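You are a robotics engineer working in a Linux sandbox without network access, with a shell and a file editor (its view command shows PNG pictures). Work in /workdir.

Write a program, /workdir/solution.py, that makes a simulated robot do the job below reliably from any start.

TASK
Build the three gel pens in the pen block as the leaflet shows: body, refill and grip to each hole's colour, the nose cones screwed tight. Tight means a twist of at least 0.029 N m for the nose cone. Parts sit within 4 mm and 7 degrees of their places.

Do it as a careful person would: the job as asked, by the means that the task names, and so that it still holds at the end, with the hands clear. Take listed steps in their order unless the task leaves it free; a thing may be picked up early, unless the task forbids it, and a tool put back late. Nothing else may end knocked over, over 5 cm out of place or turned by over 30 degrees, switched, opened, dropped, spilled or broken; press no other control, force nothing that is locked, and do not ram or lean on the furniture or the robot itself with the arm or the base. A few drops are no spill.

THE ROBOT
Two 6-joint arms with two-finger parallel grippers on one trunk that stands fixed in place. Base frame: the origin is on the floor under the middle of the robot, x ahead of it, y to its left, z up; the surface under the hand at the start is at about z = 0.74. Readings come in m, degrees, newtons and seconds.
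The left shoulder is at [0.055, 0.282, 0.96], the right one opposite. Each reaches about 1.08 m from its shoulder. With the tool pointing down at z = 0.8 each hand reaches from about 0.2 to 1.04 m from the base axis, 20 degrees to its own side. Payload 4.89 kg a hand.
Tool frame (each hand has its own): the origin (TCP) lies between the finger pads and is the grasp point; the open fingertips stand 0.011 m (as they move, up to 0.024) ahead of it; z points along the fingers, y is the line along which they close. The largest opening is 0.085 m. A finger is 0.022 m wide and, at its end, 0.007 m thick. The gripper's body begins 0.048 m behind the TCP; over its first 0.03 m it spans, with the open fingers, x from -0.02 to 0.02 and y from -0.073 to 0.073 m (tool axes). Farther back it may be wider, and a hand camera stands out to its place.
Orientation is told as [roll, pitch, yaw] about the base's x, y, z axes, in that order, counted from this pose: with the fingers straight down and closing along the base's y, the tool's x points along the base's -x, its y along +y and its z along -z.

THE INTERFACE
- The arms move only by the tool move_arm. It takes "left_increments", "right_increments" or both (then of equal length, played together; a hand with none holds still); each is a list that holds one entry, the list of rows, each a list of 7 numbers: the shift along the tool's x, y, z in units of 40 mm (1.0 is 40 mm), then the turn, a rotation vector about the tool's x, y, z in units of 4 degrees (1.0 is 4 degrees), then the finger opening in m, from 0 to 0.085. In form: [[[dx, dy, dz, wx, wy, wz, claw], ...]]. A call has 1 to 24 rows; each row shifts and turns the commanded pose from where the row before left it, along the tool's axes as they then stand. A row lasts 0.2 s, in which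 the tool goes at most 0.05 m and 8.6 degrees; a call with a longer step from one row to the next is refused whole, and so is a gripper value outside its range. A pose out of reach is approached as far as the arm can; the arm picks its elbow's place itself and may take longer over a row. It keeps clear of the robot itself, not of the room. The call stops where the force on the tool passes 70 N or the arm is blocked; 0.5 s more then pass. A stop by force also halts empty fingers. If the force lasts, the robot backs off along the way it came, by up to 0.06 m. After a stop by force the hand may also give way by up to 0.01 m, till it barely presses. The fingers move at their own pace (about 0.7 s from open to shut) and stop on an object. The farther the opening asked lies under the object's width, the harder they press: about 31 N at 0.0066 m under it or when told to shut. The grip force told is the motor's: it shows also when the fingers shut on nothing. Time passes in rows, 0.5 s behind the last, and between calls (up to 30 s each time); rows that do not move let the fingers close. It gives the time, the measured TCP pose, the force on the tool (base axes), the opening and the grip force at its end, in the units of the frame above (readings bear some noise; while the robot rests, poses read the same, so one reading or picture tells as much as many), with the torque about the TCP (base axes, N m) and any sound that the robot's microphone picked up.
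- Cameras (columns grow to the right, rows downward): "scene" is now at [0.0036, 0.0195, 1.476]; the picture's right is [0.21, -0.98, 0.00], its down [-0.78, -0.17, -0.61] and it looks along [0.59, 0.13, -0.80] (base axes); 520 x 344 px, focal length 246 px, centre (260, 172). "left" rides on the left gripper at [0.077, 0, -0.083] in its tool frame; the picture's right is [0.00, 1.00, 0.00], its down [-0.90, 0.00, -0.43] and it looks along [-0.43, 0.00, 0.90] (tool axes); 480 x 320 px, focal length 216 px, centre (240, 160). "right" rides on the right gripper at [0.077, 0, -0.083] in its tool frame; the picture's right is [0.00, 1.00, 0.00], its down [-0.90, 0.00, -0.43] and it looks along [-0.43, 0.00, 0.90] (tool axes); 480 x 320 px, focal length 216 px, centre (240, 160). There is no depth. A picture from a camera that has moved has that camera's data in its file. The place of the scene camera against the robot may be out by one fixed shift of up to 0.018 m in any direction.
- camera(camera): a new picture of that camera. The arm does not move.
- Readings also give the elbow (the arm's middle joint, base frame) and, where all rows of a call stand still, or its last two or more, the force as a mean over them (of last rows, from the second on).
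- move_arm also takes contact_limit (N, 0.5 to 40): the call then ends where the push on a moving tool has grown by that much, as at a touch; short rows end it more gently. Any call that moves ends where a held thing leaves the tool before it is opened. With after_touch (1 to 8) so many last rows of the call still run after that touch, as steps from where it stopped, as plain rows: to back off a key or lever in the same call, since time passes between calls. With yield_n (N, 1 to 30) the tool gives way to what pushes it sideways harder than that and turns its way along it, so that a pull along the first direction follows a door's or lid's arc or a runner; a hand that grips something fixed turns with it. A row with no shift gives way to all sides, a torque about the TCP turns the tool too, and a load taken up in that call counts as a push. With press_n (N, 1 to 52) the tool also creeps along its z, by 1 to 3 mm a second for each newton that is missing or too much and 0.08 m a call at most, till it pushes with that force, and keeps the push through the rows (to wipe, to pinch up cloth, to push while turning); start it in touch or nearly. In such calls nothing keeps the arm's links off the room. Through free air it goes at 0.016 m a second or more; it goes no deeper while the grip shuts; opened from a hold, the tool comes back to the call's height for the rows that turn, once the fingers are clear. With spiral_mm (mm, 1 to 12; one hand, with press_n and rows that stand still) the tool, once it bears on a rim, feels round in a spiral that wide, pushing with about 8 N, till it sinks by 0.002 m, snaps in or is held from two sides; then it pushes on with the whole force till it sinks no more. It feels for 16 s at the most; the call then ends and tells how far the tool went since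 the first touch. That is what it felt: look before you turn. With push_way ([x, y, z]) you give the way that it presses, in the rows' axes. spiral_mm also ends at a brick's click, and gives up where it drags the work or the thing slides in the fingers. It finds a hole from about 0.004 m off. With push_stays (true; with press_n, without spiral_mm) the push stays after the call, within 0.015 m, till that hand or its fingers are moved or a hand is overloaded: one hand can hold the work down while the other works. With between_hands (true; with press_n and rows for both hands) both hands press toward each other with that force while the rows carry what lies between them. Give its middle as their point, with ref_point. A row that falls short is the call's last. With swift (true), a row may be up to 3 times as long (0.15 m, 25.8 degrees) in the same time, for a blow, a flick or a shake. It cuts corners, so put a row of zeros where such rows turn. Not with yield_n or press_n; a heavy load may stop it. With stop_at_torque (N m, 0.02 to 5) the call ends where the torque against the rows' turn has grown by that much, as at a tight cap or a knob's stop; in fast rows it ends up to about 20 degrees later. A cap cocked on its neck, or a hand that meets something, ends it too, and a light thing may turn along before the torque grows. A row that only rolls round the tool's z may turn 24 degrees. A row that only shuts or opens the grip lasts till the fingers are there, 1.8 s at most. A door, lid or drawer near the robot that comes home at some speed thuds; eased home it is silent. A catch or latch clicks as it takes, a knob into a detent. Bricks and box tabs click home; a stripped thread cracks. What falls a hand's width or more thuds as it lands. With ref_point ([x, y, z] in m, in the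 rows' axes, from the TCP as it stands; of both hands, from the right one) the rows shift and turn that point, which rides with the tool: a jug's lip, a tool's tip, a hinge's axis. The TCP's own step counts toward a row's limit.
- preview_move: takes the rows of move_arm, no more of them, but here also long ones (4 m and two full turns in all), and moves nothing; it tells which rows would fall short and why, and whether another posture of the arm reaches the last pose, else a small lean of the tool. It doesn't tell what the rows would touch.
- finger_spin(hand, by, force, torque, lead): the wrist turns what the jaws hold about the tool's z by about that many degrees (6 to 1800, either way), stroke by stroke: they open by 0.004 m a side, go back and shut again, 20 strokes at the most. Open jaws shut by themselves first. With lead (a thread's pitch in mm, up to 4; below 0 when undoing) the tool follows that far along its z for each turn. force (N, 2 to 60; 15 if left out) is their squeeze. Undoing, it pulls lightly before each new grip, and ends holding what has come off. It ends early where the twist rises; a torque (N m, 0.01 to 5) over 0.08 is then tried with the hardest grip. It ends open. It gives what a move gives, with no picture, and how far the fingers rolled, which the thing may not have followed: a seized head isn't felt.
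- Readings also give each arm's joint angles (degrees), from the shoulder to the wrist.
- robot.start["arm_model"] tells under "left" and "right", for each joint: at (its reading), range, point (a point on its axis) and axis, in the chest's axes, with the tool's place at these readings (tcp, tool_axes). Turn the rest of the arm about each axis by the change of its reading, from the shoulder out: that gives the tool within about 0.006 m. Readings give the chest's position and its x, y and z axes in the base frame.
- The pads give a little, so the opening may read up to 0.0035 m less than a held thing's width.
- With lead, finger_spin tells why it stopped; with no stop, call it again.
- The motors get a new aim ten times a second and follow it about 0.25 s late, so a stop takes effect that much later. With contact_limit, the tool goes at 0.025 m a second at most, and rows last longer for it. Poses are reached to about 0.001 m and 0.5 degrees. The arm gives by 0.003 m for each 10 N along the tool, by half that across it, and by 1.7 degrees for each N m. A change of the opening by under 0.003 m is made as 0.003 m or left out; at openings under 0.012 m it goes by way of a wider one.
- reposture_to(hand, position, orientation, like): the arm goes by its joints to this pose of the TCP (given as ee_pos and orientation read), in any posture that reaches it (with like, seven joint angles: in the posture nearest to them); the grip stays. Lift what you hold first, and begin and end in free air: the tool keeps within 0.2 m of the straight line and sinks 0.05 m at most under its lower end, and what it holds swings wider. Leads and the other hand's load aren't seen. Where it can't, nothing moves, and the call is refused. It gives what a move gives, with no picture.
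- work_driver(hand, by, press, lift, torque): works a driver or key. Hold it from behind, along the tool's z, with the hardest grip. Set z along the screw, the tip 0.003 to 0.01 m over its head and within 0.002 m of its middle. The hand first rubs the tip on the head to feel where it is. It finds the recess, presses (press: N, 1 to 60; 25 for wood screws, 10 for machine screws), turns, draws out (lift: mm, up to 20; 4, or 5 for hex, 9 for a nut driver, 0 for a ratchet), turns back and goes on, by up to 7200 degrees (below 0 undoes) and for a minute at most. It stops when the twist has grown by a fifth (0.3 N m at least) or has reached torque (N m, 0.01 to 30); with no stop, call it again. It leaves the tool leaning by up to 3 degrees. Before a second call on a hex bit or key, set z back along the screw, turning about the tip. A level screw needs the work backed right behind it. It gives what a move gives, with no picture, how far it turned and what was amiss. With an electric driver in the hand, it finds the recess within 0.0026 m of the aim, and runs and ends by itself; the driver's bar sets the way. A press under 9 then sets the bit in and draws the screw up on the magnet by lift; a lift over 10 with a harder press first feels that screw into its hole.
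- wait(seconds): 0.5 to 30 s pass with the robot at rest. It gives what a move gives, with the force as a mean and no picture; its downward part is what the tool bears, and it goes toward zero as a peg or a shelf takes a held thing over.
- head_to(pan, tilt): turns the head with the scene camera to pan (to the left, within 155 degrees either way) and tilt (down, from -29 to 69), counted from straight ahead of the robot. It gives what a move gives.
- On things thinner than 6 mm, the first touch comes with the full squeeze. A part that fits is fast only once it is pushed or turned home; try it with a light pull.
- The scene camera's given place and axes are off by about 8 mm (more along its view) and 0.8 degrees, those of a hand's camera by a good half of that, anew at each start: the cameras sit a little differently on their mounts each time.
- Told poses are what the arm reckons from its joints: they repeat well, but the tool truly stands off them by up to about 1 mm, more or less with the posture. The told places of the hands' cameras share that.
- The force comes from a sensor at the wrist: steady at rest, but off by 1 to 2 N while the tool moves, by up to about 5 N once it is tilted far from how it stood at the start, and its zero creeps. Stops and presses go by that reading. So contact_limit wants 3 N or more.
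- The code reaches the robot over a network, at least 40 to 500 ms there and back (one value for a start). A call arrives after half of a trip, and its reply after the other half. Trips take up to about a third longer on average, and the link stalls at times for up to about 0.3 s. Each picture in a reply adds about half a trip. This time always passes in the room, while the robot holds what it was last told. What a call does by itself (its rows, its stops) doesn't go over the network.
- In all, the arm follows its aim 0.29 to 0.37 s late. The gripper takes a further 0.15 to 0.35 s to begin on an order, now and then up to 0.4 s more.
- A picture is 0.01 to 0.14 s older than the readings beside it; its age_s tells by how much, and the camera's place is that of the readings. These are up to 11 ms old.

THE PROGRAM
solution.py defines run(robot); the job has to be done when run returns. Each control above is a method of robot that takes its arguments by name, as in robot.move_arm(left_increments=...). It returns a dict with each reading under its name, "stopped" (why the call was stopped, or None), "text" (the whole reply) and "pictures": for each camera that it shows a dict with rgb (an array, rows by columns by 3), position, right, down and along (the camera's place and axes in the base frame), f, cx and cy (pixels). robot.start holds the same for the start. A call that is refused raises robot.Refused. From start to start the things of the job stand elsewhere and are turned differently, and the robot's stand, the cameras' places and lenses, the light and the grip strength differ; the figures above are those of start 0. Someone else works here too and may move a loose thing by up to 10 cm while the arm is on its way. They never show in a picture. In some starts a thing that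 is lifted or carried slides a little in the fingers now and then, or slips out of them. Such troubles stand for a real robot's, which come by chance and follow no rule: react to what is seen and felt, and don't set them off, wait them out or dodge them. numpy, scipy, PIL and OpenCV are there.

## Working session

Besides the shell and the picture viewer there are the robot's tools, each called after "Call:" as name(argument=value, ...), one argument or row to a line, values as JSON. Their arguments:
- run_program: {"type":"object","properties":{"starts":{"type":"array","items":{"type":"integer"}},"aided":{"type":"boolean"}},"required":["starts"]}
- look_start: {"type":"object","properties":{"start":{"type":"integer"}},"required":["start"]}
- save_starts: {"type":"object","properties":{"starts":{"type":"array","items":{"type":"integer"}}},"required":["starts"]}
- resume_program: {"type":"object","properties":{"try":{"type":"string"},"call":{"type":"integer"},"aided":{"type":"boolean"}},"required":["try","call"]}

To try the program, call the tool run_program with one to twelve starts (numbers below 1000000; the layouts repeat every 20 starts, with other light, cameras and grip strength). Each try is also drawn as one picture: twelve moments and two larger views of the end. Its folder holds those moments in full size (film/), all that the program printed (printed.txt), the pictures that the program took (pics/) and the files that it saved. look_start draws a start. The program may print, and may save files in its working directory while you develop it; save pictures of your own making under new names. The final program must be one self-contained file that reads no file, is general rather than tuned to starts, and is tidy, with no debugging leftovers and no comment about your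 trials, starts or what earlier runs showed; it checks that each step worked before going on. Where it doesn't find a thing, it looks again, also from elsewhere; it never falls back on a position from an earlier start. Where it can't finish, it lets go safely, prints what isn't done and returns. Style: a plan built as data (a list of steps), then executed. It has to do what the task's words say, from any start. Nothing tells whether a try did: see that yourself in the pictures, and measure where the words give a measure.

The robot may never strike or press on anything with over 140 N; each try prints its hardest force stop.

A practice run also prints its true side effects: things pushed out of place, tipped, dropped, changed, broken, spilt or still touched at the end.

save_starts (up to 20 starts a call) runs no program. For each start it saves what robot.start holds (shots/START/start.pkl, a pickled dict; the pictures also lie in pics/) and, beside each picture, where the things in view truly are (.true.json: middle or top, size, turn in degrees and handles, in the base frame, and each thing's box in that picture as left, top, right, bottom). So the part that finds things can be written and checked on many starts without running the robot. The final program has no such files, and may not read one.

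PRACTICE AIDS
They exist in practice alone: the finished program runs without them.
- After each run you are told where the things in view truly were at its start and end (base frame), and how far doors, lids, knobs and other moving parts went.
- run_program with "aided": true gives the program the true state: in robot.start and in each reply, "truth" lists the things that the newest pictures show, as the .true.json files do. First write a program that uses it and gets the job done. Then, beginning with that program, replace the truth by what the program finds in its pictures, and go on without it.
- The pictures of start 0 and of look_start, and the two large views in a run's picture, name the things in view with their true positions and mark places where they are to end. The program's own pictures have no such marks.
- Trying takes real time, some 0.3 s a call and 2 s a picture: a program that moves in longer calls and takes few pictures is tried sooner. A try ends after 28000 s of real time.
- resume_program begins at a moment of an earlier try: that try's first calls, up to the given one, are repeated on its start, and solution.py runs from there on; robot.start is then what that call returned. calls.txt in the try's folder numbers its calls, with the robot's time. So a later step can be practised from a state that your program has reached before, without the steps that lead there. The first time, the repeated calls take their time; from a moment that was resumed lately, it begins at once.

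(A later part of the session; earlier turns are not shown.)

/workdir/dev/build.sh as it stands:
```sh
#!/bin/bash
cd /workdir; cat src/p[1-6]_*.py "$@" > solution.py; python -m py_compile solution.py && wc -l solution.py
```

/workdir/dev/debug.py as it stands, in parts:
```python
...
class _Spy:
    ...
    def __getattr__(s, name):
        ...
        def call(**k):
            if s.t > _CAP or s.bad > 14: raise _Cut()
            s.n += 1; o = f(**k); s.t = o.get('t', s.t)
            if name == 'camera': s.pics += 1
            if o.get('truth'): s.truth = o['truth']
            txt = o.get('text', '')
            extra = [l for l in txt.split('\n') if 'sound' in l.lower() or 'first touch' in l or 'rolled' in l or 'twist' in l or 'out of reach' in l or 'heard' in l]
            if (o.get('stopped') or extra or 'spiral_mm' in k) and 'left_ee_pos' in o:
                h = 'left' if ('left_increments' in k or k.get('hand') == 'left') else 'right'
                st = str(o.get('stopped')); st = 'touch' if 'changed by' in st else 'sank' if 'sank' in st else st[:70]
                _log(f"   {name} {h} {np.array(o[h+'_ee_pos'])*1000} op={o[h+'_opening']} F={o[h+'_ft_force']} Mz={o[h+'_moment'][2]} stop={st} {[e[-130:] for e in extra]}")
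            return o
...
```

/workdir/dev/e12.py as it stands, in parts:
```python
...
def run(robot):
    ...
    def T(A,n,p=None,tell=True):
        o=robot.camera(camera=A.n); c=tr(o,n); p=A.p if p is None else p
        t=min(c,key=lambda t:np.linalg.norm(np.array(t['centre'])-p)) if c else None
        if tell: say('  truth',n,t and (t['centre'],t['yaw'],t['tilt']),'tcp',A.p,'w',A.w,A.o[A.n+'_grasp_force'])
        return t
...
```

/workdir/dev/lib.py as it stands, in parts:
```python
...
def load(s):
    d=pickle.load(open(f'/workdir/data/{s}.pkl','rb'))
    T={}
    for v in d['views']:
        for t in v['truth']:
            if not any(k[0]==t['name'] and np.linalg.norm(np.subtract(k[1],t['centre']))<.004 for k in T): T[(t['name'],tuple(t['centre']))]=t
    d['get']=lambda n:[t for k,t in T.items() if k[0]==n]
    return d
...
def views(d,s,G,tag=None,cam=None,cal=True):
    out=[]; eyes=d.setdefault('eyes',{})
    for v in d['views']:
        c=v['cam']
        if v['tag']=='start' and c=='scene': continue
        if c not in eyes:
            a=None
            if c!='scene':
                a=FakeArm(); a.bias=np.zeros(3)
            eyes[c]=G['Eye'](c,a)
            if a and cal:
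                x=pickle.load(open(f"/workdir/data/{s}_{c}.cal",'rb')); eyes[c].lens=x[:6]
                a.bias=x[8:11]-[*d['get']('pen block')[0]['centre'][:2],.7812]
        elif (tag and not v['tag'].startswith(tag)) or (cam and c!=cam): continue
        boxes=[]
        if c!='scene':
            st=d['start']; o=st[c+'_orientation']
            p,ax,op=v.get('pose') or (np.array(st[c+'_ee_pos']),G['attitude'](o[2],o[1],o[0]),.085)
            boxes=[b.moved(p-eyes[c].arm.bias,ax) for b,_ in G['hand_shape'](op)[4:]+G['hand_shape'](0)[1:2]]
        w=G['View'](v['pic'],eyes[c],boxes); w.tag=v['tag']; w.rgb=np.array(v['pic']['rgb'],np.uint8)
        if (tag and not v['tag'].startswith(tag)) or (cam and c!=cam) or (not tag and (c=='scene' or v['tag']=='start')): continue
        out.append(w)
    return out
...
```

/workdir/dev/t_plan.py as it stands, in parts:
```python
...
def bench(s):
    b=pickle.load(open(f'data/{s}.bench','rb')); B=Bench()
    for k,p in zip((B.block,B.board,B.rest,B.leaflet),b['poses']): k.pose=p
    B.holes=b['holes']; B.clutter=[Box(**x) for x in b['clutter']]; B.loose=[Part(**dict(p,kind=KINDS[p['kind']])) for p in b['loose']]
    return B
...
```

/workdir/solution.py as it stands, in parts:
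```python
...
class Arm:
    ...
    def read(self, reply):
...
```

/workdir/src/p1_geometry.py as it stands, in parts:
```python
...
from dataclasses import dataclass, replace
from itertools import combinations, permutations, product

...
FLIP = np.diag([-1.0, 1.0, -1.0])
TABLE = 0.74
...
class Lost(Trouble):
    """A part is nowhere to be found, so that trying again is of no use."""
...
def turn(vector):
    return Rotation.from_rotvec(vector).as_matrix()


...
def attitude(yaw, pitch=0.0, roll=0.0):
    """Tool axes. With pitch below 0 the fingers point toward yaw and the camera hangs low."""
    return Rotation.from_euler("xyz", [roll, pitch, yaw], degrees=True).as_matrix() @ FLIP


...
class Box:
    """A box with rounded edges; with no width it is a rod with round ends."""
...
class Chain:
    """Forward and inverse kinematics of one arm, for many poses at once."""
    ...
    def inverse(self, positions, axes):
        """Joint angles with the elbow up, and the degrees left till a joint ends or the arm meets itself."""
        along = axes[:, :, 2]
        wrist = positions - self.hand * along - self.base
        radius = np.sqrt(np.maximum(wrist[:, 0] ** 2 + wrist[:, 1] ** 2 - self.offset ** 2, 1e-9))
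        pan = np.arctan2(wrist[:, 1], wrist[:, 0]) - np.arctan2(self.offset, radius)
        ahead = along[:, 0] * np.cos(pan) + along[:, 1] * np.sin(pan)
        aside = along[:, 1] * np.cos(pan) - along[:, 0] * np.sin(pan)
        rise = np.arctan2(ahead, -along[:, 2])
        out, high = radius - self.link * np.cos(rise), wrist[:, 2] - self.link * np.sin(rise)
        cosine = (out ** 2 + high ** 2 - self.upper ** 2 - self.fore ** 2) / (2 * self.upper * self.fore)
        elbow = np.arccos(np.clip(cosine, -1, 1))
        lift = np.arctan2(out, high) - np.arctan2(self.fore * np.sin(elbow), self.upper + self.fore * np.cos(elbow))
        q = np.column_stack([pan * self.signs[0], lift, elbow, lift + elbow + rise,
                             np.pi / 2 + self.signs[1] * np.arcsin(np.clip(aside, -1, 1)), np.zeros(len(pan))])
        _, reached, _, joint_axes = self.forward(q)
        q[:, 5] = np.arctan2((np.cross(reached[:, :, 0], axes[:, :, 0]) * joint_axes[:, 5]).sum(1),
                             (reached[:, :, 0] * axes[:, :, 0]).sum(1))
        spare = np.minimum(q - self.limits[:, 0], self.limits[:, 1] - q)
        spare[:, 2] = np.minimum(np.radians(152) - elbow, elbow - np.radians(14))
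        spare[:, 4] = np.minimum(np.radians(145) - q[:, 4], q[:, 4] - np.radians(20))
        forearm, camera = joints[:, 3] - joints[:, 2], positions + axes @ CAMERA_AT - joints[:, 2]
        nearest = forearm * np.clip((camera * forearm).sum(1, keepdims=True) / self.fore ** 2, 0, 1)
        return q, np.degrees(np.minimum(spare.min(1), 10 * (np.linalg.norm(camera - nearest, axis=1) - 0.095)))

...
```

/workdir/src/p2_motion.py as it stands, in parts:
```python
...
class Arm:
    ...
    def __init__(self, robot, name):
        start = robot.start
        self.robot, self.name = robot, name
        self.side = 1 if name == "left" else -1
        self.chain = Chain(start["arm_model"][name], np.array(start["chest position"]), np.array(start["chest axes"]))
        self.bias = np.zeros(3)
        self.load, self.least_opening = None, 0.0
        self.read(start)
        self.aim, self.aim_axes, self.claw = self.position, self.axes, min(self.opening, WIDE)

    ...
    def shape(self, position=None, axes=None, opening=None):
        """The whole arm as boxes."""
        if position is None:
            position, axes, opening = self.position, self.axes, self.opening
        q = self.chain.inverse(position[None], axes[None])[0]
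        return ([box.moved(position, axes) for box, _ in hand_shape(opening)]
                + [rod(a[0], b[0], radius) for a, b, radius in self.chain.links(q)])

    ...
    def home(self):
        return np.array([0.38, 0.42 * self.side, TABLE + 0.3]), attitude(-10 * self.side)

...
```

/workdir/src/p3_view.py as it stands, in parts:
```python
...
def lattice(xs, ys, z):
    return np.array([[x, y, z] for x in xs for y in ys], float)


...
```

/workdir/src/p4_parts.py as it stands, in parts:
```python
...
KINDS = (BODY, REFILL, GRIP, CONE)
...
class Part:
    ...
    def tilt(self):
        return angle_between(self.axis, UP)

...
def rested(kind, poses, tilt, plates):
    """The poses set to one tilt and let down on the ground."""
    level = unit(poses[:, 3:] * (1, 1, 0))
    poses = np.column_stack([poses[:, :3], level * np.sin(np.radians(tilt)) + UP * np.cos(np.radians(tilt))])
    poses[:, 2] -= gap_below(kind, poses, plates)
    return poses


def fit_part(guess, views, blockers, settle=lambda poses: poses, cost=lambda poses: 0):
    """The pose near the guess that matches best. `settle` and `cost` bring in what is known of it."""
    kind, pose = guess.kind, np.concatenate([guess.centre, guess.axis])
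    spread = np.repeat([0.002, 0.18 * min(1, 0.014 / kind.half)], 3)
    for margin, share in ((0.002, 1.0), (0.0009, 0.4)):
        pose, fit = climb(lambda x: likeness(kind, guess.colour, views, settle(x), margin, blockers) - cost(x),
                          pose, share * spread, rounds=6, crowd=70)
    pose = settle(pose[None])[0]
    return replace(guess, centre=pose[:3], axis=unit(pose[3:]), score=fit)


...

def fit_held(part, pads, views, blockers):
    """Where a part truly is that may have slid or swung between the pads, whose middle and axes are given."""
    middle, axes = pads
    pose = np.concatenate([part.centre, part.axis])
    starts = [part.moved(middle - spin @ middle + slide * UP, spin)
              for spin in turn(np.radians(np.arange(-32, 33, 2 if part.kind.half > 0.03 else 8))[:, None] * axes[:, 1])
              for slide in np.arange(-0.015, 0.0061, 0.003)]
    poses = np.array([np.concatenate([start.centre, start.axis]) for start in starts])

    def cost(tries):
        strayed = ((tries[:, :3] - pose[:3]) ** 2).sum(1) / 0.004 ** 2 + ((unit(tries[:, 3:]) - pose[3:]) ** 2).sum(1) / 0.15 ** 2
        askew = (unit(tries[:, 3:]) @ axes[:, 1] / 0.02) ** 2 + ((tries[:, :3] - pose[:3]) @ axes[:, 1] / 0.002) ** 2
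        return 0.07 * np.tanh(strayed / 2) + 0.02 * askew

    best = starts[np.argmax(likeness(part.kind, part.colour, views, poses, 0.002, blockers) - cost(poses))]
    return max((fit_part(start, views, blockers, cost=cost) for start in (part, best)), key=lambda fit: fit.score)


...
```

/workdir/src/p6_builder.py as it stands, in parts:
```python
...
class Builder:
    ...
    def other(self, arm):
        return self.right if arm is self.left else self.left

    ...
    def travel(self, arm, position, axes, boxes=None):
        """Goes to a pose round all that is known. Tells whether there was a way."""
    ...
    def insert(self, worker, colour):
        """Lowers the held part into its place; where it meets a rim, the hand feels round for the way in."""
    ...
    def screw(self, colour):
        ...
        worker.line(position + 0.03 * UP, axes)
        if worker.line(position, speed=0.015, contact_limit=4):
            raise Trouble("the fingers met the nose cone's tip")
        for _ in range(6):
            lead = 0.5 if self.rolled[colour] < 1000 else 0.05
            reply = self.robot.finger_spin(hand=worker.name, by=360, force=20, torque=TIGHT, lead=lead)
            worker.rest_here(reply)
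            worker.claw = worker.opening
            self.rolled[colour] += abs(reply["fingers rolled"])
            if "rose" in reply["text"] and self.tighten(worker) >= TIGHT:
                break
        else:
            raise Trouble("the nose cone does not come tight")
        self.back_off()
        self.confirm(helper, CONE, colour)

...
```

Call:
run_program(
  starts=[0,1,2,3,4,5,6,7,8,9,10,11],
  aided=true,
)

```text
start 0: the program ran to its end; ended at 0 s after 0 calls; force stops 0; side effects: none; picture: runs/022_start0/film.png
truly, at the start (base frame, m): pen block middle [0.489, 0.162, 0.761], turned -112.0 degrees; gel pen body middle [0.537, 0.38, 0.766], turned -162.0 degrees; gel refill middle [0.608, -0.149, 0.808], turned 94.0 degrees; pen grip middle [0.603, -0.022, 0.754], turned 124.0 degrees; gel pen body middle [0.58, 0.393, 0.766], turned -162.0 degrees; gel refill middle [0.601, -0.059, 0.808], turned 94.0 degrees; pen grip middle [0.574, -0.059, 0.764], turned 90.0 degrees; gel pen body middle [0.494, 0.366, 0.766], turned -162.0 degrees; gel refill middle [0.605, -0.104, 0.808], turned 94.0 degrees; pen grip middle [0.559, -0.199, 0.746], turned -11.0 degrees; nose cone middle [0.526, -0.037, 0.755], turned 128.0 degrees; nose cone middle [0.53, -0.111, 0.755], turned -178.0 degrees; nose cone middle [0.573, -0.124, 0.755], turned -53.0 degrees; pen rest middle [0.536, 0.38, 0.752], turned -72.0 degrees; gel pen leaflet middle [0.78, 0.237, 0.873], turned -101.0 degrees; pen parts board middle [0.555, -0.108, 0.76], turned -86.0 degrees
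truly, at the end (base frame, m): pen block middle [0.489, 0.162, 0.761], turned -112.0 degrees; gel pen body middle [0.537, 0.38, 0.766], turned -162.0 degrees; gel refill middle [0.608, -0.149, 0.808], turned 94.0 degrees; pen grip middle [0.603, -0.022, 0.754], turned 124.0 degrees; gel pen body middle [0.58, 0.393, 0.766], turned -162.0 degrees; gel refill middle [0.601, -0.059, 0.808], turned 94.0 degrees; pen grip middle [0.574, -0.059, 0.764], turned 90.0 degrees; gel pen body middle [0.494, 0.366, 0.766], turned -162.0 degrees; gel refill middle [0.605, -0.104, 0.808], turned 94.0 degrees; pen grip middle [0.559, -0.199, 0.746], turned -11.0 degrees; nose cone middle [0.526, -0.037, 0.755], turned 128.0 degrees; nose cone middle [0.53, -0.111, 0.755], turned -178.0 degrees; nose cone middle [0.573, -0.124, 0.755], turned -53.0 degrees; pen rest middle [0.536, 0.38, 0.752], turned -72.0 degrees; gel pen leaflet middle [0.78, 0.237, 0.873], turned -101.0 degrees; pen parts board middle [0.555, -0.108, 0.76], turned -86.0 degrees
0 troubles; NameError: name 'joints' is not defined ; last: lay_out

start 1: the program ran to its end; ended at 0 s after 0 calls; force stops 0; side effects: none; picture: runs/022_start1/film.png
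truly, at the start (base frame, m): pen block middle [0.545, 0.144, 0.761], turned -125.0 degrees; gel pen body middle [0.541, 0.402, 0.766], turned -153.0 degrees; gel refill middle [0.596, -0.126, 0.808], turned 94.0 degrees; pen grip middle [0.629, -0.085, 0.754], turned 114.0 degrees; gel pen body middle [0.582, 0.422, 0.766], turned -153.0 degrees; gel refill middle [0.591, -0.036, 0.808], turned 94.0 degrees; pen grip middle [0.529, -0.138, 0.764], turned 141.0 degrees; gel pen body middle [0.501, 0.382, 0.766], turned -153.0 degrees; gel refill middle [0.593, -0.081, 0.808], turned 94.0 degrees; pen grip middle [0.564, -0.089, 0.764], turned 124.0 degrees; nose cone middle [0.562, -0.132, 0.755], turned -15.0 degrees; nose cone middle [0.537, -0.024, 0.755], turned -25.0 degrees; nose cone middle [0.497, -0.017, 0.755], turned -105.0 degrees; gel pen leaflet middle [0.771, 0.131, 0.873], turned -93.0 degrees; pen rest middle [0.541, 0.402, 0.752], turned -63.0 degrees; pen parts board middle [0.543, -0.084, 0.76], turned -86.0 degrees
truly, at the end (base frame, m): pen block middle [0.545, 0.144, 0.761], turned -125.0 degrees; gel pen body middle [0.541, 0.402, 0.766], turned -153.0 degrees; gel refill middle [0.596, -0.126, 0.808], turned 94.0 degrees; pen grip middle [0.629, -0.085, 0.754], turned 114.0 degrees; gel pen body middle [0.582, 0.422, 0.766], turned -153.0 degrees; gel refill middle [0.591, -0.036, 0.808], turned 94.0 degrees; pen grip middle [0.529, -0.138, 0.764], turned 141.0 degrees; gel pen body middle [0.501, 0.382, 0.766], turned -153.0 degrees; gel refill middle [0.593, -0.081, 0.808], turned 94.0 degrees; pen grip middle [0.564, -0.089, 0.764], turned 124.0 degrees; nose cone middle [0.562, -0.132, 0.755], turned -15.0 degrees; nose cone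 middle [0.537, -0.024, 0.755], turned -25.0 degrees; nose cone middle [0.497, -0.017, 0.755], turned -105.0 degrees; gel pen leaflet middle [0.771, 0.131, 0.873], turned -93.0 degrees; pen rest middle [0.541, 0.402, 0.752], turned -63.0 degrees; pen parts board middle [0.543, -0.084, 0.76], turned -86.0 degrees
0 troubles; NameError: name 'joints' is not defined ; last: lay_out

start 2: the program ran to its end; ended at 0 s after 0 calls; force stops 0; side effects: none; picture: runs/022_start2/film.png
truly, at the start (base frame, m): pen block middle [0.529, 0.193, 0.761], turned 117.0 degrees; gel pen body middle [0.534, 0.408, 0.766], turned -176.0 degrees; gel refill middle [0.599, -0.074, 0.808], turned 92.0 degrees; pen grip middle [0.629, -0.095, 0.754], turned 164.0 degrees; gel pen body middle [0.579, 0.411, 0.766], turned -176.0 degrees; gel refill middle [0.596, 0.015, 0.808], turned 92.0 degrees; pen grip middle [0.573, 0.03, 0.764], turned -97.0 degrees; gel pen body middle [0.489, 0.406, 0.766], turned -176.0 degrees; gel refill middle [0.597, -0.03, 0.808], turned 92.0 degrees; pen grip middle [0.564, -0.001, 0.764], turned -78.0 degrees; nose cone middle [0.524, -0.119, 0.745], turned -29.0 degrees; nose cone middle [0.513, -0.008, 0.755], turned 31.0 degrees; nose cone middle [0.465, -0.023, 0.745], turned 97.0 degrees; folded purple t-shirt middle [0.73, -0.28, 0.771], turned -89.0 degrees; folded purple t-shirt middle [0.74, -0.276, 0.75], turned -91.0 degrees; pen parts board middle [0.547, -0.031, 0.76], turned -88.0 degrees
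truly, at the end (base frame, m): pen block middle [0.529, 0.193, 0.761], turned 117.0 degrees; gel pen body middle [0.534, 0.408, 0.766], turned -176.0 degrees; gel refill middle [0.599, -0.074, 0.808], turned 92.0 degrees; pen grip middle [0.629, -0.095, 0.754], turned 164.0 degrees; gel pen body middle [0.579, 0.411, 0.766], turned -176.0 degrees; gel refill middle [0.596, 0.015, 0.808], turned 92.0 degrees; pen grip middle [0.573, 0.03, 0.764], turned -97.0 degrees; gel pen body middle [0.489, 0.406, 0.766], turned -176.0 degrees; gel refill middle [0.597, -0.03, 0.808], turned 92.0 degrees; pen grip middle [0.564, -0.001, 0.764], turned -78.0 degrees; nose cone middle [0.524, -0.119, 0.745], turned -29.0 degrees; nose cone middle [0.513, -0.008, 0.755], turned 31.0 degrees; nose cone middle [0.465, -0.023, 0.745], turned 97.0 degrees; folded purple t-shirt middle [0.73, -0.28, 0.771], turned -89.0 degrees; folded purple t-shirt middle [0.74, -0.276, 0.75], turned -91.0 degrees; pen parts board middle [0.547, -0.031, 0.76], turned -88.0 degrees
0 troubles; NameError: name 'joints' is not defined ; last: lay_out

start 3: the program ran to its end; ended at 0 s after 0 calls; force stops 0; side effects: none; picture: runs/022_start3/film.png
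truly, at the start (base frame, m): pen block middle [0.587, 0.152, 0.761], turned -175.0 degrees; gel pen body middle [0.564, 0.37, 0.766], turned -167.0 degrees; gel refill middle [0.662, -0.09, 0.808], turned 101.0 degrees; pen grip middle [0.554, -0.1, 0.762], turned 71.0 degrees; gel pen body middle [0.608, 0.381, 0.766], turned -167.0 degrees; gel refill middle [0.644, -0.002, 0.808], turned 101.0 degrees; pen grip middle [0.537, -0.043, 0.764], turned -67.0 degrees; gel pen body middle [0.52, 0.36, 0.766], turned -167.0 degrees; gel refill middle [0.653, -0.046, 0.808], turned 101.0 degrees; pen grip middle [0.682, -0.041, 0.754], turned 129.0 degrees; nose cone middle [0.587, 0.068, 0.745], turned -155.0 degrees; nose cone middle [0.609, -0.071, 0.755], turned -38.0 degrees; nose cone middle [0.514, -0.016, 0.745], turned 101.0 degrees; pen parts board middle [0.604, -0.056, 0.76], turned -79.0 degrees; pen rest middle [0.564, 0.37, 0.752], turned -77.0 degrees; gel pen leaflet middle [0.833, 0.179, 0.873], turned -87.0 degrees
truly, at the end (base frame, m): pen block middle [0.587, 0.152, 0.761], turned -175.0 degrees; gel pen body middle [0.564, 0.37, 0.766], turned -167.0 degrees; gel refill middle [0.662, -0.09, 0.808], turned 101.0 degrees; pen grip middle [0.554, -0.1, 0.762], turned 71.0 degrees; gel pen body middle [0.608, 0.381, 0.766], turned -167.0 degrees; gel refill middle [0.644, -0.002, 0.808], turned 101.0 degrees; pen grip middle [0.537, -0.043, 0.764], turned -67.0 degrees; gel pen body middle [0.52, 0.36, 0.766], turned -167.0 degrees; gel refill middle [0.653, -0.046, 0.808], turned 101.0 degrees; pen grip middle [0.682, -0.041, 0.754], turned 129.0 degrees; nose cone middle [0.587, 0.068, 0.745], turned -155.0 degrees; nose cone middle [0.609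, -0.071, 0.755], turned -38.0 degrees; nose cone middle [0.514, -0.016, 0.745], turned 101.0 degrees; pen parts board middle [0.604, -0.056, 0.76], turned -79.0 degrees; pen rest middle [0.564, 0.37, 0.752], turned -77.0 degrees; gel pen leaflet middle [0.833, 0.179, 0.873], turned -87.0 degrees
0 troubles; NameError: name 'joints' is not defined ; last: lay_out

start 4: the program ran to its end; ended at 0 s after 0 calls; force stops 0; side effects: none; picture: runs/022_start4/film.png
truly, at the start (base frame, m): pen block middle [0.584, 0.187, 0.761], turned -178.0 degrees; gel pen body middle [0.535, 0.378, 0.766], turned -160.0 degrees; gel refill middle [0.671, -0.125, 0.808], turned 97.0 degrees; pen grip middle [0.625, -0.054, 0.764], turned -155.0 degrees; gel pen body middle [0.577, 0.393, 0.766], turned -160.0 degrees; gel refill middle [0.659, -0.036, 0.808], turned 97.0 degrees; pen grip middle [0.613, -0.002, 0.754], turned -140.0 degrees; gel pen body middle [0.492, 0.362, 0.766], turned -160.0 degrees; gel refill middle [0.665, -0.08, 0.808], turned 97.0 degrees; pen grip middle [0.521, -0.056, 0.754], turned 69.0 degrees; nose cone middle [0.582, -0.085, 0.755], turned -7.0 degrees; nose cone middle [0.718, -0.164, 0.745], turned -11.0 degrees; nose cone middle [0.562, 0.007, 0.745], turned -100.0 degrees; pen rest middle [0.534, 0.378, 0.752], turned -70.0 degrees; pen parts board middle [0.615, -0.087, 0.76], turned -83.0 degrees; folded purple t-shirt middle [0.78, -0.33, 0.771], turned -89.0 degrees
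truly, at the end (base frame, m): pen block middle [0.584, 0.187, 0.761], turned -178.0 degrees; gel pen body middle [0.535, 0.378, 0.766], turned -160.0 degrees; gel refill middle [0.671, -0.125, 0.808], turned 97.0 degrees; pen grip middle [0.625, -0.054, 0.764], turned -155.0 degrees; gel pen body middle [0.577, 0.393, 0.766], turned -160.0 degrees; gel refill middle [0.659, -0.036, 0.808], turned 97.0 degrees; pen grip middle [0.613, -0.002, 0.754], turned -140.0 degrees; gel pen body middle [0.492, 0.362, 0.766], turned -160.0 degrees; gel refill middle [0.665, -0.08, 0.808], turned 97.0 degrees; pen grip middle [0.521, -0.056, 0.754], turned 69.0 degrees; nose cone middle [0.582, -0.085, 0.755], turned -7.0 degrees; nose cone middle [0.718, -0.164, 0.745], turned -11.0 degrees; nose cone middle [0.562, 0.007, 0.745], turned -100.0 degrees; pen rest middle [0.534, 0.378, 0.752], turned -70.0 degrees; pen parts board middle [0.615, -0.087, 0.76], turned -83.0 degrees; folded purple t-shirt middle [0.78, -0.33, 0.771], turned -89.0 degrees
0 troubles; NameError: name 'joints' is not defined ; last: lay_out

start 5: the program ran to its end; ended at 0 s after 0 calls; force stops 0; side effects: none; picture: runs/022_start5/film.png
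truly, at the start (base frame, m): pen block middle [0.535, 0.168, 0.761], turned 132.0 degrees; gel pen body middle [0.603, 0.4, 0.766], turned 162.0 degrees; gel refill middle [0.646, -0.142, 0.808], turned 84.0 degrees; pen grip middle [0.621, -0.11, 0.764], turned -129.0 degrees; gel pen body middle [0.646, 0.386, 0.766], turned 162.0 degrees; gel refill middle [0.656, -0.052, 0.808], turned 84.0 degrees; pen grip middle [0.532, -0.03, 0.754], turned -59.0 degrees; gel pen body middle [0.56, 0.415, 0.766], turned 162.0 degrees; gel refill middle [0.651, -0.097, 0.808], turned 84.0 degrees; pen grip middle [0.601, -0.018, 0.764], turned -51.0 degrees; nose cone middle [0.599, -0.077, 0.755], turned -33.0 degrees; nose cone middle [0.639, -0.208, 0.745], turned -130.0 degrees; nose cone middle [0.598, -0.176, 0.749], turned 165.0 degrees; folded purple t-shirt middle [0.78, -0.329, 0.771], turned -89.0 degrees; folded purple t-shirt middle [0.79, -0.325, 0.75], turned -91.0 degrees; pen parts board middle [0.601, -0.091, 0.76], turned -96.0 degrees
truly, at the end (base frame, m): pen block middle [0.535, 0.168, 0.761], turned 132.0 degrees; gel pen body middle [0.603, 0.4, 0.766], turned 162.0 degrees; gel refill middle [0.646, -0.142, 0.808], turned 84.0 degrees; pen grip middle [0.621, -0.11, 0.764], turned -129.0 degrees; gel pen body middle [0.646, 0.386, 0.766], turned 162.0 degrees; gel refill middle [0.656, -0.052, 0.808], turned 84.0 degrees; pen grip middle [0.532, -0.03, 0.754], turned -59.0 degrees; gel pen body middle [0.56, 0.415, 0.766], turned 162.0 degrees; gel refill middle [0.651, -0.097, 0.808], turned 84.0 degrees; pen grip middle [0.601, -0.018, 0.764], turned -51.0 degrees; nose cone middle [0.599, -0.077, 0.755], turned -33.0 degrees; nose cone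 middle [0.639, -0.208, 0.745], turned -130.0 degrees; nose cone middle [0.598, -0.176, 0.749], turned 165.0 degrees; folded purple t-shirt middle [0.78, -0.329, 0.771], turned -89.0 degrees; folded purple t-shirt middle [0.79, -0.325, 0.75], turned -91.0 degrees; pen parts board middle [0.601, -0.091, 0.76], turned -96.0 degrees
0 troubles; NameError: name 'joints' is not defined ; last: lay_out

start 6: the program ran to its end; ended at 0 s after 0 calls; force stops 0; side effects: none; picture: runs/022_start6/film.png
truly, at the start (base frame, m): pen block middle [0.59, 0.144, 0.761], turned 76.0 degrees; gel pen body middle [0.54, 0.358, 0.766], turned 156.0 degrees; gel refill middle [0.602, -0.104, 0.808], turned 93.0 degrees; pen grip middle [0.517, 0.009, 0.764], turned -122.0 degrees; gel pen body middle [0.581, 0.34, 0.766], turned 156.0 degrees; gel refill middle [0.598, -0.014, 0.808], turned 93.0 degrees; pen grip middle [0.626, -0.07, 0.754], turned -35.0 degrees; gel pen body middle [0.499, 0.376, 0.766], turned 156.0 degrees; gel refill middle [0.6, -0.059, 0.808], turned 93.0 degrees; pen grip middle [0.498, -0.166, 0.746], turned -174.0 degrees; nose cone middle [0.624, -0.03, 0.75], turned 93.0 degrees; nose cone middle [0.457, -0.056, 0.745], turned -20.0 degrees; nose cone middle [0.561, -0.144, 0.75], turned 155.0 degrees; pen rest middle [0.54, 0.359, 0.752], turned -114.0 degrees; folded purple t-shirt middle [0.73, -0.33, 0.771], turned -89.0 degrees; folded purple t-shirt middle [0.74, -0.326, 0.75], turned -91.0 degrees
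truly, at the end (base frame, m): pen block middle [0.59, 0.144, 0.761], turned 76.0 degrees; gel pen body middle [0.54, 0.358, 0.766], turned 156.0 degrees; gel refill middle [0.602, -0.104, 0.808], turned 93.0 degrees; pen grip middle [0.517, 0.009, 0.764], turned -122.0 degrees; gel pen body middle [0.581, 0.34, 0.766], turned 156.0 degrees; gel refill middle [0.598, -0.014, 0.808], turned 93.0 degrees; pen grip middle [0.626, -0.07, 0.754], turned -35.0 degrees; gel pen body middle [0.499, 0.376, 0.766], turned 156.0 degrees; gel refill middle [0.6, -0.059, 0.808], turned 93.0 degrees; pen grip middle [0.498, -0.166, 0.746], turned -174.0 degrees; nose cone middle [0.624, -0.03, 0.75], turned 93.0 degrees; nose cone middle [0.457, -0.056, 0.745], turned -20.0 degrees; nose cone middle [0.561, -0.144, 0.75], turned 155.0 degrees; pen rest middle [0.54, 0.359, 0.752], turned -114.0 degrees; folded purple t-shirt middle [0.73, -0.33, 0.771], turned -89.0 degrees; folded purple t-shirt middle [0.74, -0.326, 0.75], turned -91.0 degrees
0 troubles; NameError: name 'joints' is not defined ; last: lay_out

start 7: the program ran to its end; ended at 0 s after 0 calls; force stops 0; side effects: none; picture: runs/022_start7/film.png
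truly, at the start (base frame, m): pen block middle [0.647, 0.173, 0.761], turned 48.0 degrees; gel pen body middle [0.589, 0.384, 0.766], turned 171.0 degrees; gel refill middle [0.707, -0.093, 0.808], turned 85.0 degrees; pen grip middle [0.609, 0.061, 0.746], turned 173.0 degrees; gel pen body middle [0.633, 0.377, 0.766], turned 171.0 degrees; gel refill middle [0.715, -0.003, 0.808], turned 85.0 degrees; pen grip middle [0.623, -0.133, 0.746], turned -3.0 degrees; gel pen body middle [0.545, 0.392, 0.766], turned 171.0 degrees; gel refill middle [0.711, -0.048, 0.808], turned 85.0 degrees; pen grip middle [0.609, -0.072, 0.764], turned 0.0 degrees; nose cone middle [0.69, 0.016, 0.755], turned -169.0 degrees; nose cone middle [0.58, -0.046, 0.745], turned -136.0 degrees; nose cone middle [0.66, 0.04, 0.75], turned 175.0 degrees; pen rest middle [0.589, 0.385, 0.752], turned -99.0 degrees; pen parts board middle [0.661, -0.044, 0.76], turned -95.0 degrees; gel pen leaflet middle [0.909, 0.203, 0.873], turned -94.0 degrees
truly, at the end (base frame, m): pen block middle [0.647, 0.173, 0.761], turned 48.0 degrees; gel pen body middle [0.589, 0.384, 0.766], turned 171.0 degrees; gel refill middle [0.707, -0.093, 0.808], turned 85.0 degrees; pen grip middle [0.609, 0.061, 0.746], turned 173.0 degrees; gel pen body middle [0.633, 0.377, 0.766], turned 171.0 degrees; gel refill middle [0.715, -0.003, 0.808], turned 85.0 degrees; pen grip middle [0.623, -0.133, 0.746], turned -3.0 degrees; gel pen body middle [0.545, 0.392, 0.766], turned 171.0 degrees; gel refill middle [0.711, -0.048, 0.808], turned 85.0 degrees; pen grip middle [0.609, -0.072, 0.764], turned 0.0 degrees; nose cone middle [0.69, 0.016, 0.755], turned -169.0 degrees; nose cone middle [0.58, -0.046, 0.745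], turned -136.0 degrees; nose cone middle [0.66, 0.04, 0.75], turned 175.0 degrees; pen rest middle [0.589, 0.385, 0.752], turned -99.0 degrees; pen parts board middle [0.661, -0.044, 0.76], turned -95.0 degrees; gel pen leaflet middle [0.909, 0.203, 0.873], turned -94.0 degrees
0 troubles; NameError: name 'joints' is not defined ; last: lay_out

start 8: the program ran to its end; ended at 0 s after 0 calls; force stops 0; side effects: none; picture: runs/022_start8/film.png
truly, at the start (base frame, m): pen block middle [0.61, 0.132, 0.761], turned -131.0 degrees; gel pen body middle [0.602, 0.4, 0.766], turned -178.0 degrees; gel refill middle [0.648, -0.113, 0.808], turned 91.0 degrees; pen grip middle [0.68, -0.093, 0.754], turned -124.0 degrees; gel pen body middle [0.647, 0.402, 0.766], turned -178.0 degrees; gel refill middle [0.646, -0.023, 0.808], turned 91.0 degrees; pen grip middle [0.592, -0.141, 0.764], turned 158.0 degrees; gel pen body middle [0.557, 0.398, 0.766], turned -178.0 degrees; gel refill middle [0.647, -0.068, 0.808], turned 91.0 degrees; pen grip middle [0.672, 0.008, 0.754], turned -160.0 degrees; nose cone middle [0.628, 0.015, 0.745], turned -100.0 degrees; nose cone middle [0.508, -0.044, 0.745], turned 3.0 degrees; nose cone middle [0.524, 0.017, 0.745], turned -100.0 degrees; pen rest middle [0.601, 0.4, 0.752], turned -88.0 degrees; gel pen leaflet middle [0.845, 0.227, 0.873], turned -98.0 degrees; pen parts board middle [0.597, -0.069, 0.76], turned -89.0 degrees
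truly, at the end (base frame, m): pen block middle [0.61, 0.132, 0.761], turned -131.0 degrees; gel pen body middle [0.602, 0.4, 0.766], turned -178.0 degrees; gel refill middle [0.648, -0.113, 0.808], turned 91.0 degrees; pen grip middle [0.68, -0.093, 0.754], turned -124.0 degrees; gel pen body middle [0.647, 0.402, 0.766], turned -178.0 degrees; gel refill middle [0.646, -0.023, 0.808], turned 91.0 degrees; pen grip middle [0.592, -0.141, 0.764], turned 158.0 degrees; gel pen body middle [0.557, 0.398, 0.766], turned -178.0 degrees; gel refill middle [0.647, -0.068, 0.808], turned 91.0 degrees; pen grip middle [0.672, 0.008, 0.754], turned -160.0 degrees; nose cone middle [0.628, 0.015, 0.745], turned -100.0 degrees; nose cone middle [0.508, -0.044, 0.745], turned 3.0 degrees; nose cone middle [0.524, 0.017, 0.745], turned -100.0 degrees; pen rest middle [0.601, 0.4, 0.752], turned -88.0 degrees; gel pen leaflet middle [0.845, 0.227, 0.873], turned -98.0 degrees; pen parts board middle [0.597, -0.069, 0.76], turned -89.0 degrees
0 troubles; NameError: name 'joints' is not defined ; last: lay_out

start 9: the program ran to its end; ended at 0 s after 0 calls; force stops 0; side effects: none; picture: runs/022_start9/film.png
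truly, at the start (base frame, m): pen block middle [0.607, 0.14, 0.761], turned -168.0 degrees; gel pen body middle [0.625, 0.372, 0.766], turned -170.0 degrees; gel refill middle [0.716, -0.13, 0.808], turned 91.0 degrees; pen grip middle [0.576, -0.073, 0.746], turned -83.0 degrees; gel pen body middle [0.669, 0.38, 0.766], turned -170.0 degrees; gel refill middle [0.714, -0.04, 0.808], turned 91.0 degrees; pen grip middle [0.678, -0.119, 0.764], turned -102.0 degrees; gel pen body middle [0.58, 0.364, 0.766], turned -170.0 degrees; gel refill middle [0.715, -0.085, 0.808], turned 91.0 degrees; pen grip middle [0.742, -0.092, 0.754], turned -10.0 degrees; nose cone middle [0.659, -0.012, 0.755], turned 117.0 degrees; nose cone middle [0.733, -0.002, 0.745], turned 41.0 degrees; nose cone middle [0.631, -0.179, 0.745], turned 45.0 degrees; folded purple t-shirt middle [0.83, -0.329, 0.771], turned -89.0 degrees; folded purple t-shirt middle [0.84, -0.325, 0.75], turned -91.0 degrees; pen rest middle [0.625, 0.372, 0.752], turned -80.0 degrees
truly, at the end (base frame, m): pen block middle [0.607, 0.14, 0.761], turned -168.0 degrees; gel pen body middle [0.625, 0.372, 0.766], turned -170.0 degrees; gel refill middle [0.716, -0.13, 0.808], turned 91.0 degrees; pen grip middle [0.576, -0.073, 0.746], turned -83.0 degrees; gel pen body middle [0.669, 0.38, 0.766], turned -170.0 degrees; gel refill middle [0.714, -0.04, 0.808], turned 91.0 degrees; pen grip middle [0.678, -0.119, 0.764], turned -102.0 degrees; gel pen body middle [0.58, 0.364, 0.766], turned -170.0 degrees; gel refill middle [0.715, -0.085, 0.808], turned 91.0 degrees; pen grip middle [0.742, -0.092, 0.754], turned -10.0 degrees; nose cone middle [0.659, -0.012, 0.755], turned 117.0 degrees; nose cone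 middle [0.733, -0.002, 0.745], turned 41.0 degrees; nose cone middle [0.631, -0.179, 0.745], turned 45.0 degrees; folded purple t-shirt middle [0.83, -0.329, 0.771], turned -89.0 degrees; folded purple t-shirt middle [0.84, -0.325, 0.75], turned -91.0 degrees; pen rest middle [0.625, 0.372, 0.752], turned -80.0 degrees
0 troubles; NameError: name 'joints' is not defined ; last: lay_out

start 10: the program ran to its end; ended at 0 s after 0 calls; force stops 0; side effects: none; picture: runs/022_start10/film.png
truly, at the start (base frame, m): pen block middle [0.511, 0.121, 0.761], turned -52.0 degrees; gel pen body middle [0.486, 0.375, 0.766], turned -147.0 degrees; gel refill middle [0.6, -0.125, 0.808], turned 90.0 degrees; pen grip middle [0.563, -0.104, 0.764], turned 33.0 degrees; gel pen body middle [0.524, 0.4, 0.766], turned -147.0 degrees; gel refill middle [0.6, -0.035, 0.808], turned 90.0 degrees; pen grip middle [0.56, -0.017, 0.764], turned -21.0 degrees; gel pen body middle [0.448, 0.351, 0.766], turned -147.0 degrees; gel refill middle [0.6, -0.08, 0.808], turned 90.0 degrees; pen grip middle [0.63, -0.118, 0.754], turned -52.0 degrees; nose cone middle [0.531, -0.053, 0.755], turned -79.0 degrees; nose cone middle [0.584, -0.195, 0.745], turned -147.0 degrees; nose cone middle [0.51, -0.057, 0.756], turned 73.0 degrees; gel pen leaflet middle [0.783, 0.227, 0.873], turned -98.0 degrees; pen rest middle [0.486, 0.375, 0.752], turned -57.0 degrees; pen parts board middle [0.55, -0.08, 0.76], turned -90.0 degrees
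truly, at the end (base frame, m): pen block middle [0.511, 0.121, 0.761], turned -52.0 degrees; gel pen body middle [0.486, 0.375, 0.766], turned -147.0 degrees; gel refill middle [0.6, -0.125, 0.808], turned 90.0 degrees; pen grip middle [0.563, -0.104, 0.764], turned 33.0 degrees; gel pen body middle [0.524, 0.4, 0.766], turned -147.0 degrees; gel refill middle [0.6, -0.035, 0.808], turned 90.0 degrees; pen grip middle [0.56, -0.017, 0.764], turned -21.0 degrees; gel pen body middle [0.448, 0.351, 0.766], turned -147.0 degrees; gel refill middle [0.6, -0.08, 0.808], turned 90.0 degrees; pen grip middle [0.63, -0.118, 0.754], turned -52.0 degrees; nose cone middle [0.531, -0.053, 0.755], turned -79.0 degrees; nose cone middle [0.584, -0.195, 0.745], turned -147.0 degrees; nose cone middle [0.51, -0.057, 0.756], turned 73.0 degrees; gel pen leaflet middle [0.783, 0.227, 0.873], turned -98.0 degrees; pen rest middle [0.486, 0.375, 0.752], turned -57.0 degrees; pen parts board middle [0.55, -0.08, 0.76], turned -90.0 degrees
0 troubles; NameError: name 'joints' is not defined ; last: lay_out

start 11: the program ran to its end; ended at 0 s after 0 calls; force stops 0; side effects: none; picture: runs/022_start11/film.png
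truly, at the start (base frame, m): pen block middle [0.589, 0.068, 0.761], turned -170.0 degrees; gel pen body middle [0.567, 0.295, 0.766], turned 141.0 degrees; gel refill middle [0.64, -0.26, 0.808], turned 82.0 degrees; pen grip middle [0.613, -0.305, 0.746], turned 173.0 degrees; gel pen body middle [0.602, 0.267, 0.766], turned 141.0 degrees; gel refill middle [0.653, -0.171, 0.808], turned 82.0 degrees; pen grip middle [0.572, -0.275, 0.764], turned 178.0 degrees; gel pen body middle [0.532, 0.323, 0.766], turned 141.0 degrees; gel refill middle [0.647, -0.216, 0.808], turned 82.0 degrees; pen grip middle [0.576, -0.188, 0.756], turned 117.0 degrees; nose cone middle [0.58, -0.232, 0.755], turned 148.0 degrees; nose cone middle [0.537, -0.113, 0.745], turned -54.0 degrees; nose cone middle [0.613, -0.157, 0.755], turned -146.0 degrees; gel pen leaflet middle [0.851, -0.065, 0.873], turned -94.0 degrees; pen rest middle [0.567, 0.296, 0.752], turned -129.0 degrees; pen parts board middle [0.597, -0.208, 0.76], turned -98.0 degrees
truly, at the end (base frame, m): pen block middle [0.589, 0.068, 0.761], turned -170.0 degrees; gel pen body middle [0.567, 0.295, 0.766], turned 141.0 degrees; gel refill middle [0.64, -0.26, 0.808], turned 82.0 degrees; pen grip middle [0.613, -0.305, 0.746], turned 173.0 degrees; gel pen body middle [0.602, 0.267, 0.766], turned 141.0 degrees; gel refill middle [0.653, -0.171, 0.808], turned 82.0 degrees; pen grip middle [0.572, -0.275, 0.764], turned 178.0 degrees; gel pen body middle [0.532, 0.323, 0.766], turned 141.0 degrees; gel refill middle [0.647, -0.216, 0.808], turned 82.0 degrees; pen grip middle [0.576, -0.188, 0.756], turned 117.0 degrees; nose cone middle [0.58, -0.232, 0.755], turned 148.0 degrees; nose cone middle [0.537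, -0.113, 0.745], turned -54.0 degrees; nose cone middle [0.613, -0.157, 0.755], turned -146.0 degrees; gel pen leaflet middle [0.851, -0.065, 0.873], turned -94.0 degrees; pen rest middle [0.567, 0.296, 0.752], turned -129.0 degrees; pen parts board middle [0.597, -0.208, 0.76], turned -98.0 degrees
0 troubles; NameError: name 'joints' is not defined ; last: lay_out
```

```bash
cd /workdir; sed -i 's/        _, reached, _, joint_axes = self.forward(q)/        _, reached, joints, joint_axes = self.forward(q)/' src/p1_geometry.py; grep -n "bench" dev/t_plan.py dev/t_scan.py | cut -c1-260 | head; cat > dev/names.py <<'E'
import ast,builtins,sys,symtable
src=open(sys.argv[1]).read(); top=symtable.symtable(src,'s','exec')
G={s.get_name() for s in top.get_symbols() if s.is_assigned() or s.is_imported() or s.is_namespace()}|set(dir(builtins))
used=set()
def walk(t):
    for s in t.get_symbols():
        if s.is_referenced() and s.is_global():
            used.add(s.get_name())
            if s.get_name() not in G: print('undefined',s.get_name(),'in',t.get_name())
    for c in t.get_children(): walk(c)
walk(top)
used|={s.get_name() for s in top.get_symbols() if s.is_referenced()}
print('unused:',[n for n in G-set(dir(builtins))-used if not n.startswith('_') and n!='run'])
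E
echo 'python dev/names.py solution.py' >> dev/build.sh; dev/build.sh dev/debug.py
```

```text
dev/t_plan.py:6:def bench(s):
dev/t_plan.py:7:    b=pickle.load(open(f'data/{s}.bench','rb')); B=Bench()
dev/t_plan.py:13:    B=bench(s); r=R(); r.start=load(s)['start']; A={n:Arm(r,n) for n in('left','right')}; t0=time.time(); line=f'{s}'
dev/t_scan.py:24:    pickle.dump(dict(poses=[k.pose for k in (B.block,B.board,B.rest,B.leaflet)],holes=B.holes,clutter=[vars(b) for b in B.clutter],loose=[dict(vars(p),kind=KINDS.index(p.kind)) for p in B.loose]),open(f'data/{s}.bench','wb'))
1896 solution.py
unused: ['combinations']
```

```bash
cd /workdir; sed -i 's/from itertools import combinations, permutations, product/from itertools import permutations, product/' src/p1_geometry.py; sed -n 6,11p dev/t_plan.py | cut -c1-260; cat > dev/smoke.py <<'E'
"""Runs the plan on an ideal mock robot with the vision stubbed out."""
import sys,copy,io,contextlib; sys.path.insert(0,'/workdir/dev'); from lib import *
G=src(1,2,3,4,5,6); globals().update({k:v for k,v in G.items() if not k.startswith('__')})
class Refused(Exception): pass
class Mock:
    Refused=Refused
    def __init__(s,st):
        s.start=st; s.t=0; s.n=0; s.pics=0; s.st={}; s.rolled=0
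        for h in('left','right'):
            o=st[h+'_orientation']; s.st[h]=[np.array(st[h+'_ee_pos']),attitude(o[2],o[1],o[0]),.085]
        s.ch={n:Chain(st['arm_model'][n],np.array(st['chest position']),np.array(st['chest axes'])) for n in s.st}
    def reply(s,stopped=None,text='',**k):
        s.n+=1; o=dict(t=s.t,stopped=stopped,text=text,**k)
        for h,(p,a,w) in s.st.items():
            q=np.zeros(7); q[s.ch[h].used]=np.degrees(s.ch[h].inverse(p[None],a[None])[0][0])
            o.update({h+'_ee_pos':p,h+'_orientation':Rotation.from_matrix(a@FLIP).as_euler('xyz',degrees=True),h+'_opening':w,h+'_grasp_force':0,h+'_ft_force':np.zeros(3),h+'_moment':np.array([0,0,.06*(w<.013)]),h+'_joint angles':q})
        return o
    def move_arm(s,left_increments=None,right_increments=None,**k):
        h='left' if left_increments else 'right'; rows=(left_increments or right_increments)[0]; S=s.st[h]; assert 0<len(rows)<=24
        for r in rows:
            if np.linalg.norm(r[:3])*.04>.05 or np.linalg.norm(r[3:6])*4>8.6 or not 0<=r[6]<=.085: raise RuntimeError(f'row {r}')
            S[0]=S[0]+S[1]@np.array(r[:3])*.04; S[1]=S[1]@turn(np.radians(r[3:6])*4); S[2]=r[6] if r[6]>.0065 else .0115
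        s.t+=.2*len(rows)+.9
        return s.reply()
    def finger_spin(s,hand,by,**k):
        s.rolled+=by; s.t+=by/10; done=s.rolled>1000; s.rolled*=not done; s.st[hand][2]=.02
        return s.reply(text='rose'*done,**{'fingers rolled':by})
    def wait(s,seconds): s.t+=seconds+.4; return s.reply()
def go(s,verbose):
    b=pickle.load(open(f'/workdir/data/{s}.bench','rb')); r=Mock(load(s)['start']); B=G['Builder']; ev=[]
    class T(B):
        def lay_out(self):
            for arm in (self.left,self.right): assert self.travel(arm,*arm.home(),self.bench.room+self.other(arm).shape())
            K=self.bench
            for k,p in zip((K.block,K.board,K.rest,K.leaflet),b['poses']): k.pose=p
            K.holes=b['holes']; K.clutter=[Box(**c) for c in b['clutter']]; K.loose=[Part(**dict(p,kind=KINDS[p['kind']])) for p in b['loose']]
            K.bare=lattice(np.arange(0.34,0.6,0.02),np.arange(-0.4,0.55,0.02),TABLE)
            K.follow=lambda *a:0; K.scan=lambda *a,**k:None
        def calibrate(self,side): pass
        def view(self,arm,picture=None): r.pics+=1; r.t+=.6; return None
        def search(self,kind,colour): raise Lost('not in data')
        def put_aside(self,arm):
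            ev.append('aside '+arm.load.kind.name[0]); B.put_aside(self,arm); p=self.bench.loose[-1]; p.leaning=False
            if p.kind.half>.03 or p.tilt()>30:
                x=rested(p.kind,np.concatenate([p.centre,p.axis])[None],p.kind.lying_tilt,[])[0]; p.centre,p.axis=x[:3],x[3:]
        def sight_pen(self,arm,colour,count,part=None):
            return B.sight_pen(self,arm,colour,count,part)
    for n,f in getattr(sys.modules[__name__],'STUBS',{}).items(): setattr(T,n,f)
    G['Builder']=T; G['fit_part']=lambda g,*a,**k:replace(g,score=1.0); G['fit_held']=lambda g,*a,**k:replace(g,score=1.0)
    out=io.StringIO(); t0=time.process_time()
    with contextlib.redirect_stdout(out): G['run'](r)
    G['Builder']=B; L=out.getvalue().strip().split('\n')
    print(s,f't {r.t:.0f} calls {r.n} pics {r.pics} cpu {time.process_time()-t0:.0f}',' '.join(ev),'|',' / '.join(dict.fromkeys(L))[:330],flush=True)
try: exec(open('/workdir/dev/stubs.py').read())
except FileNotFoundError: pass
for s in map(int,sys.argv[1:]): go(s,0)
E
export OMP_NUM_THREADS=1 OPENBLAS_NUM_THREADS=1; time python dev/smoke.py 21
```

```text
def bench(s):
    b=pickle.load(open(f'data/{s}.bench','rb')); B=Bench()
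    for k,p in zip((B.block,B.board,B.rest,B.leaflet),b['poses']): k.pose=p
    B.holes=b['holes']; B.clutter=[Box(**x) for x in b['clutter']]; B.loose=[Part(**dict(p,kind=KINDS[p['kind']])) for p in b['loose']]
    return B
if __name__=='__main__':
21 t 1142 calls 374 pics 116 cpu 176 aside r aside r aside r aside r aside r aside n | put in the teal refill: there is no place to put the refill down / put in the teal refill: not in data / Trying again: the refill cannot be lined up / put in the purple refill: there is no clear way to the pen for the helping hand / put in the purple refill: not in data / Trying again: there is no clear way to the pen for the he
real	2m56.323s
user	2m55.113s
sys	0m1.119s
```

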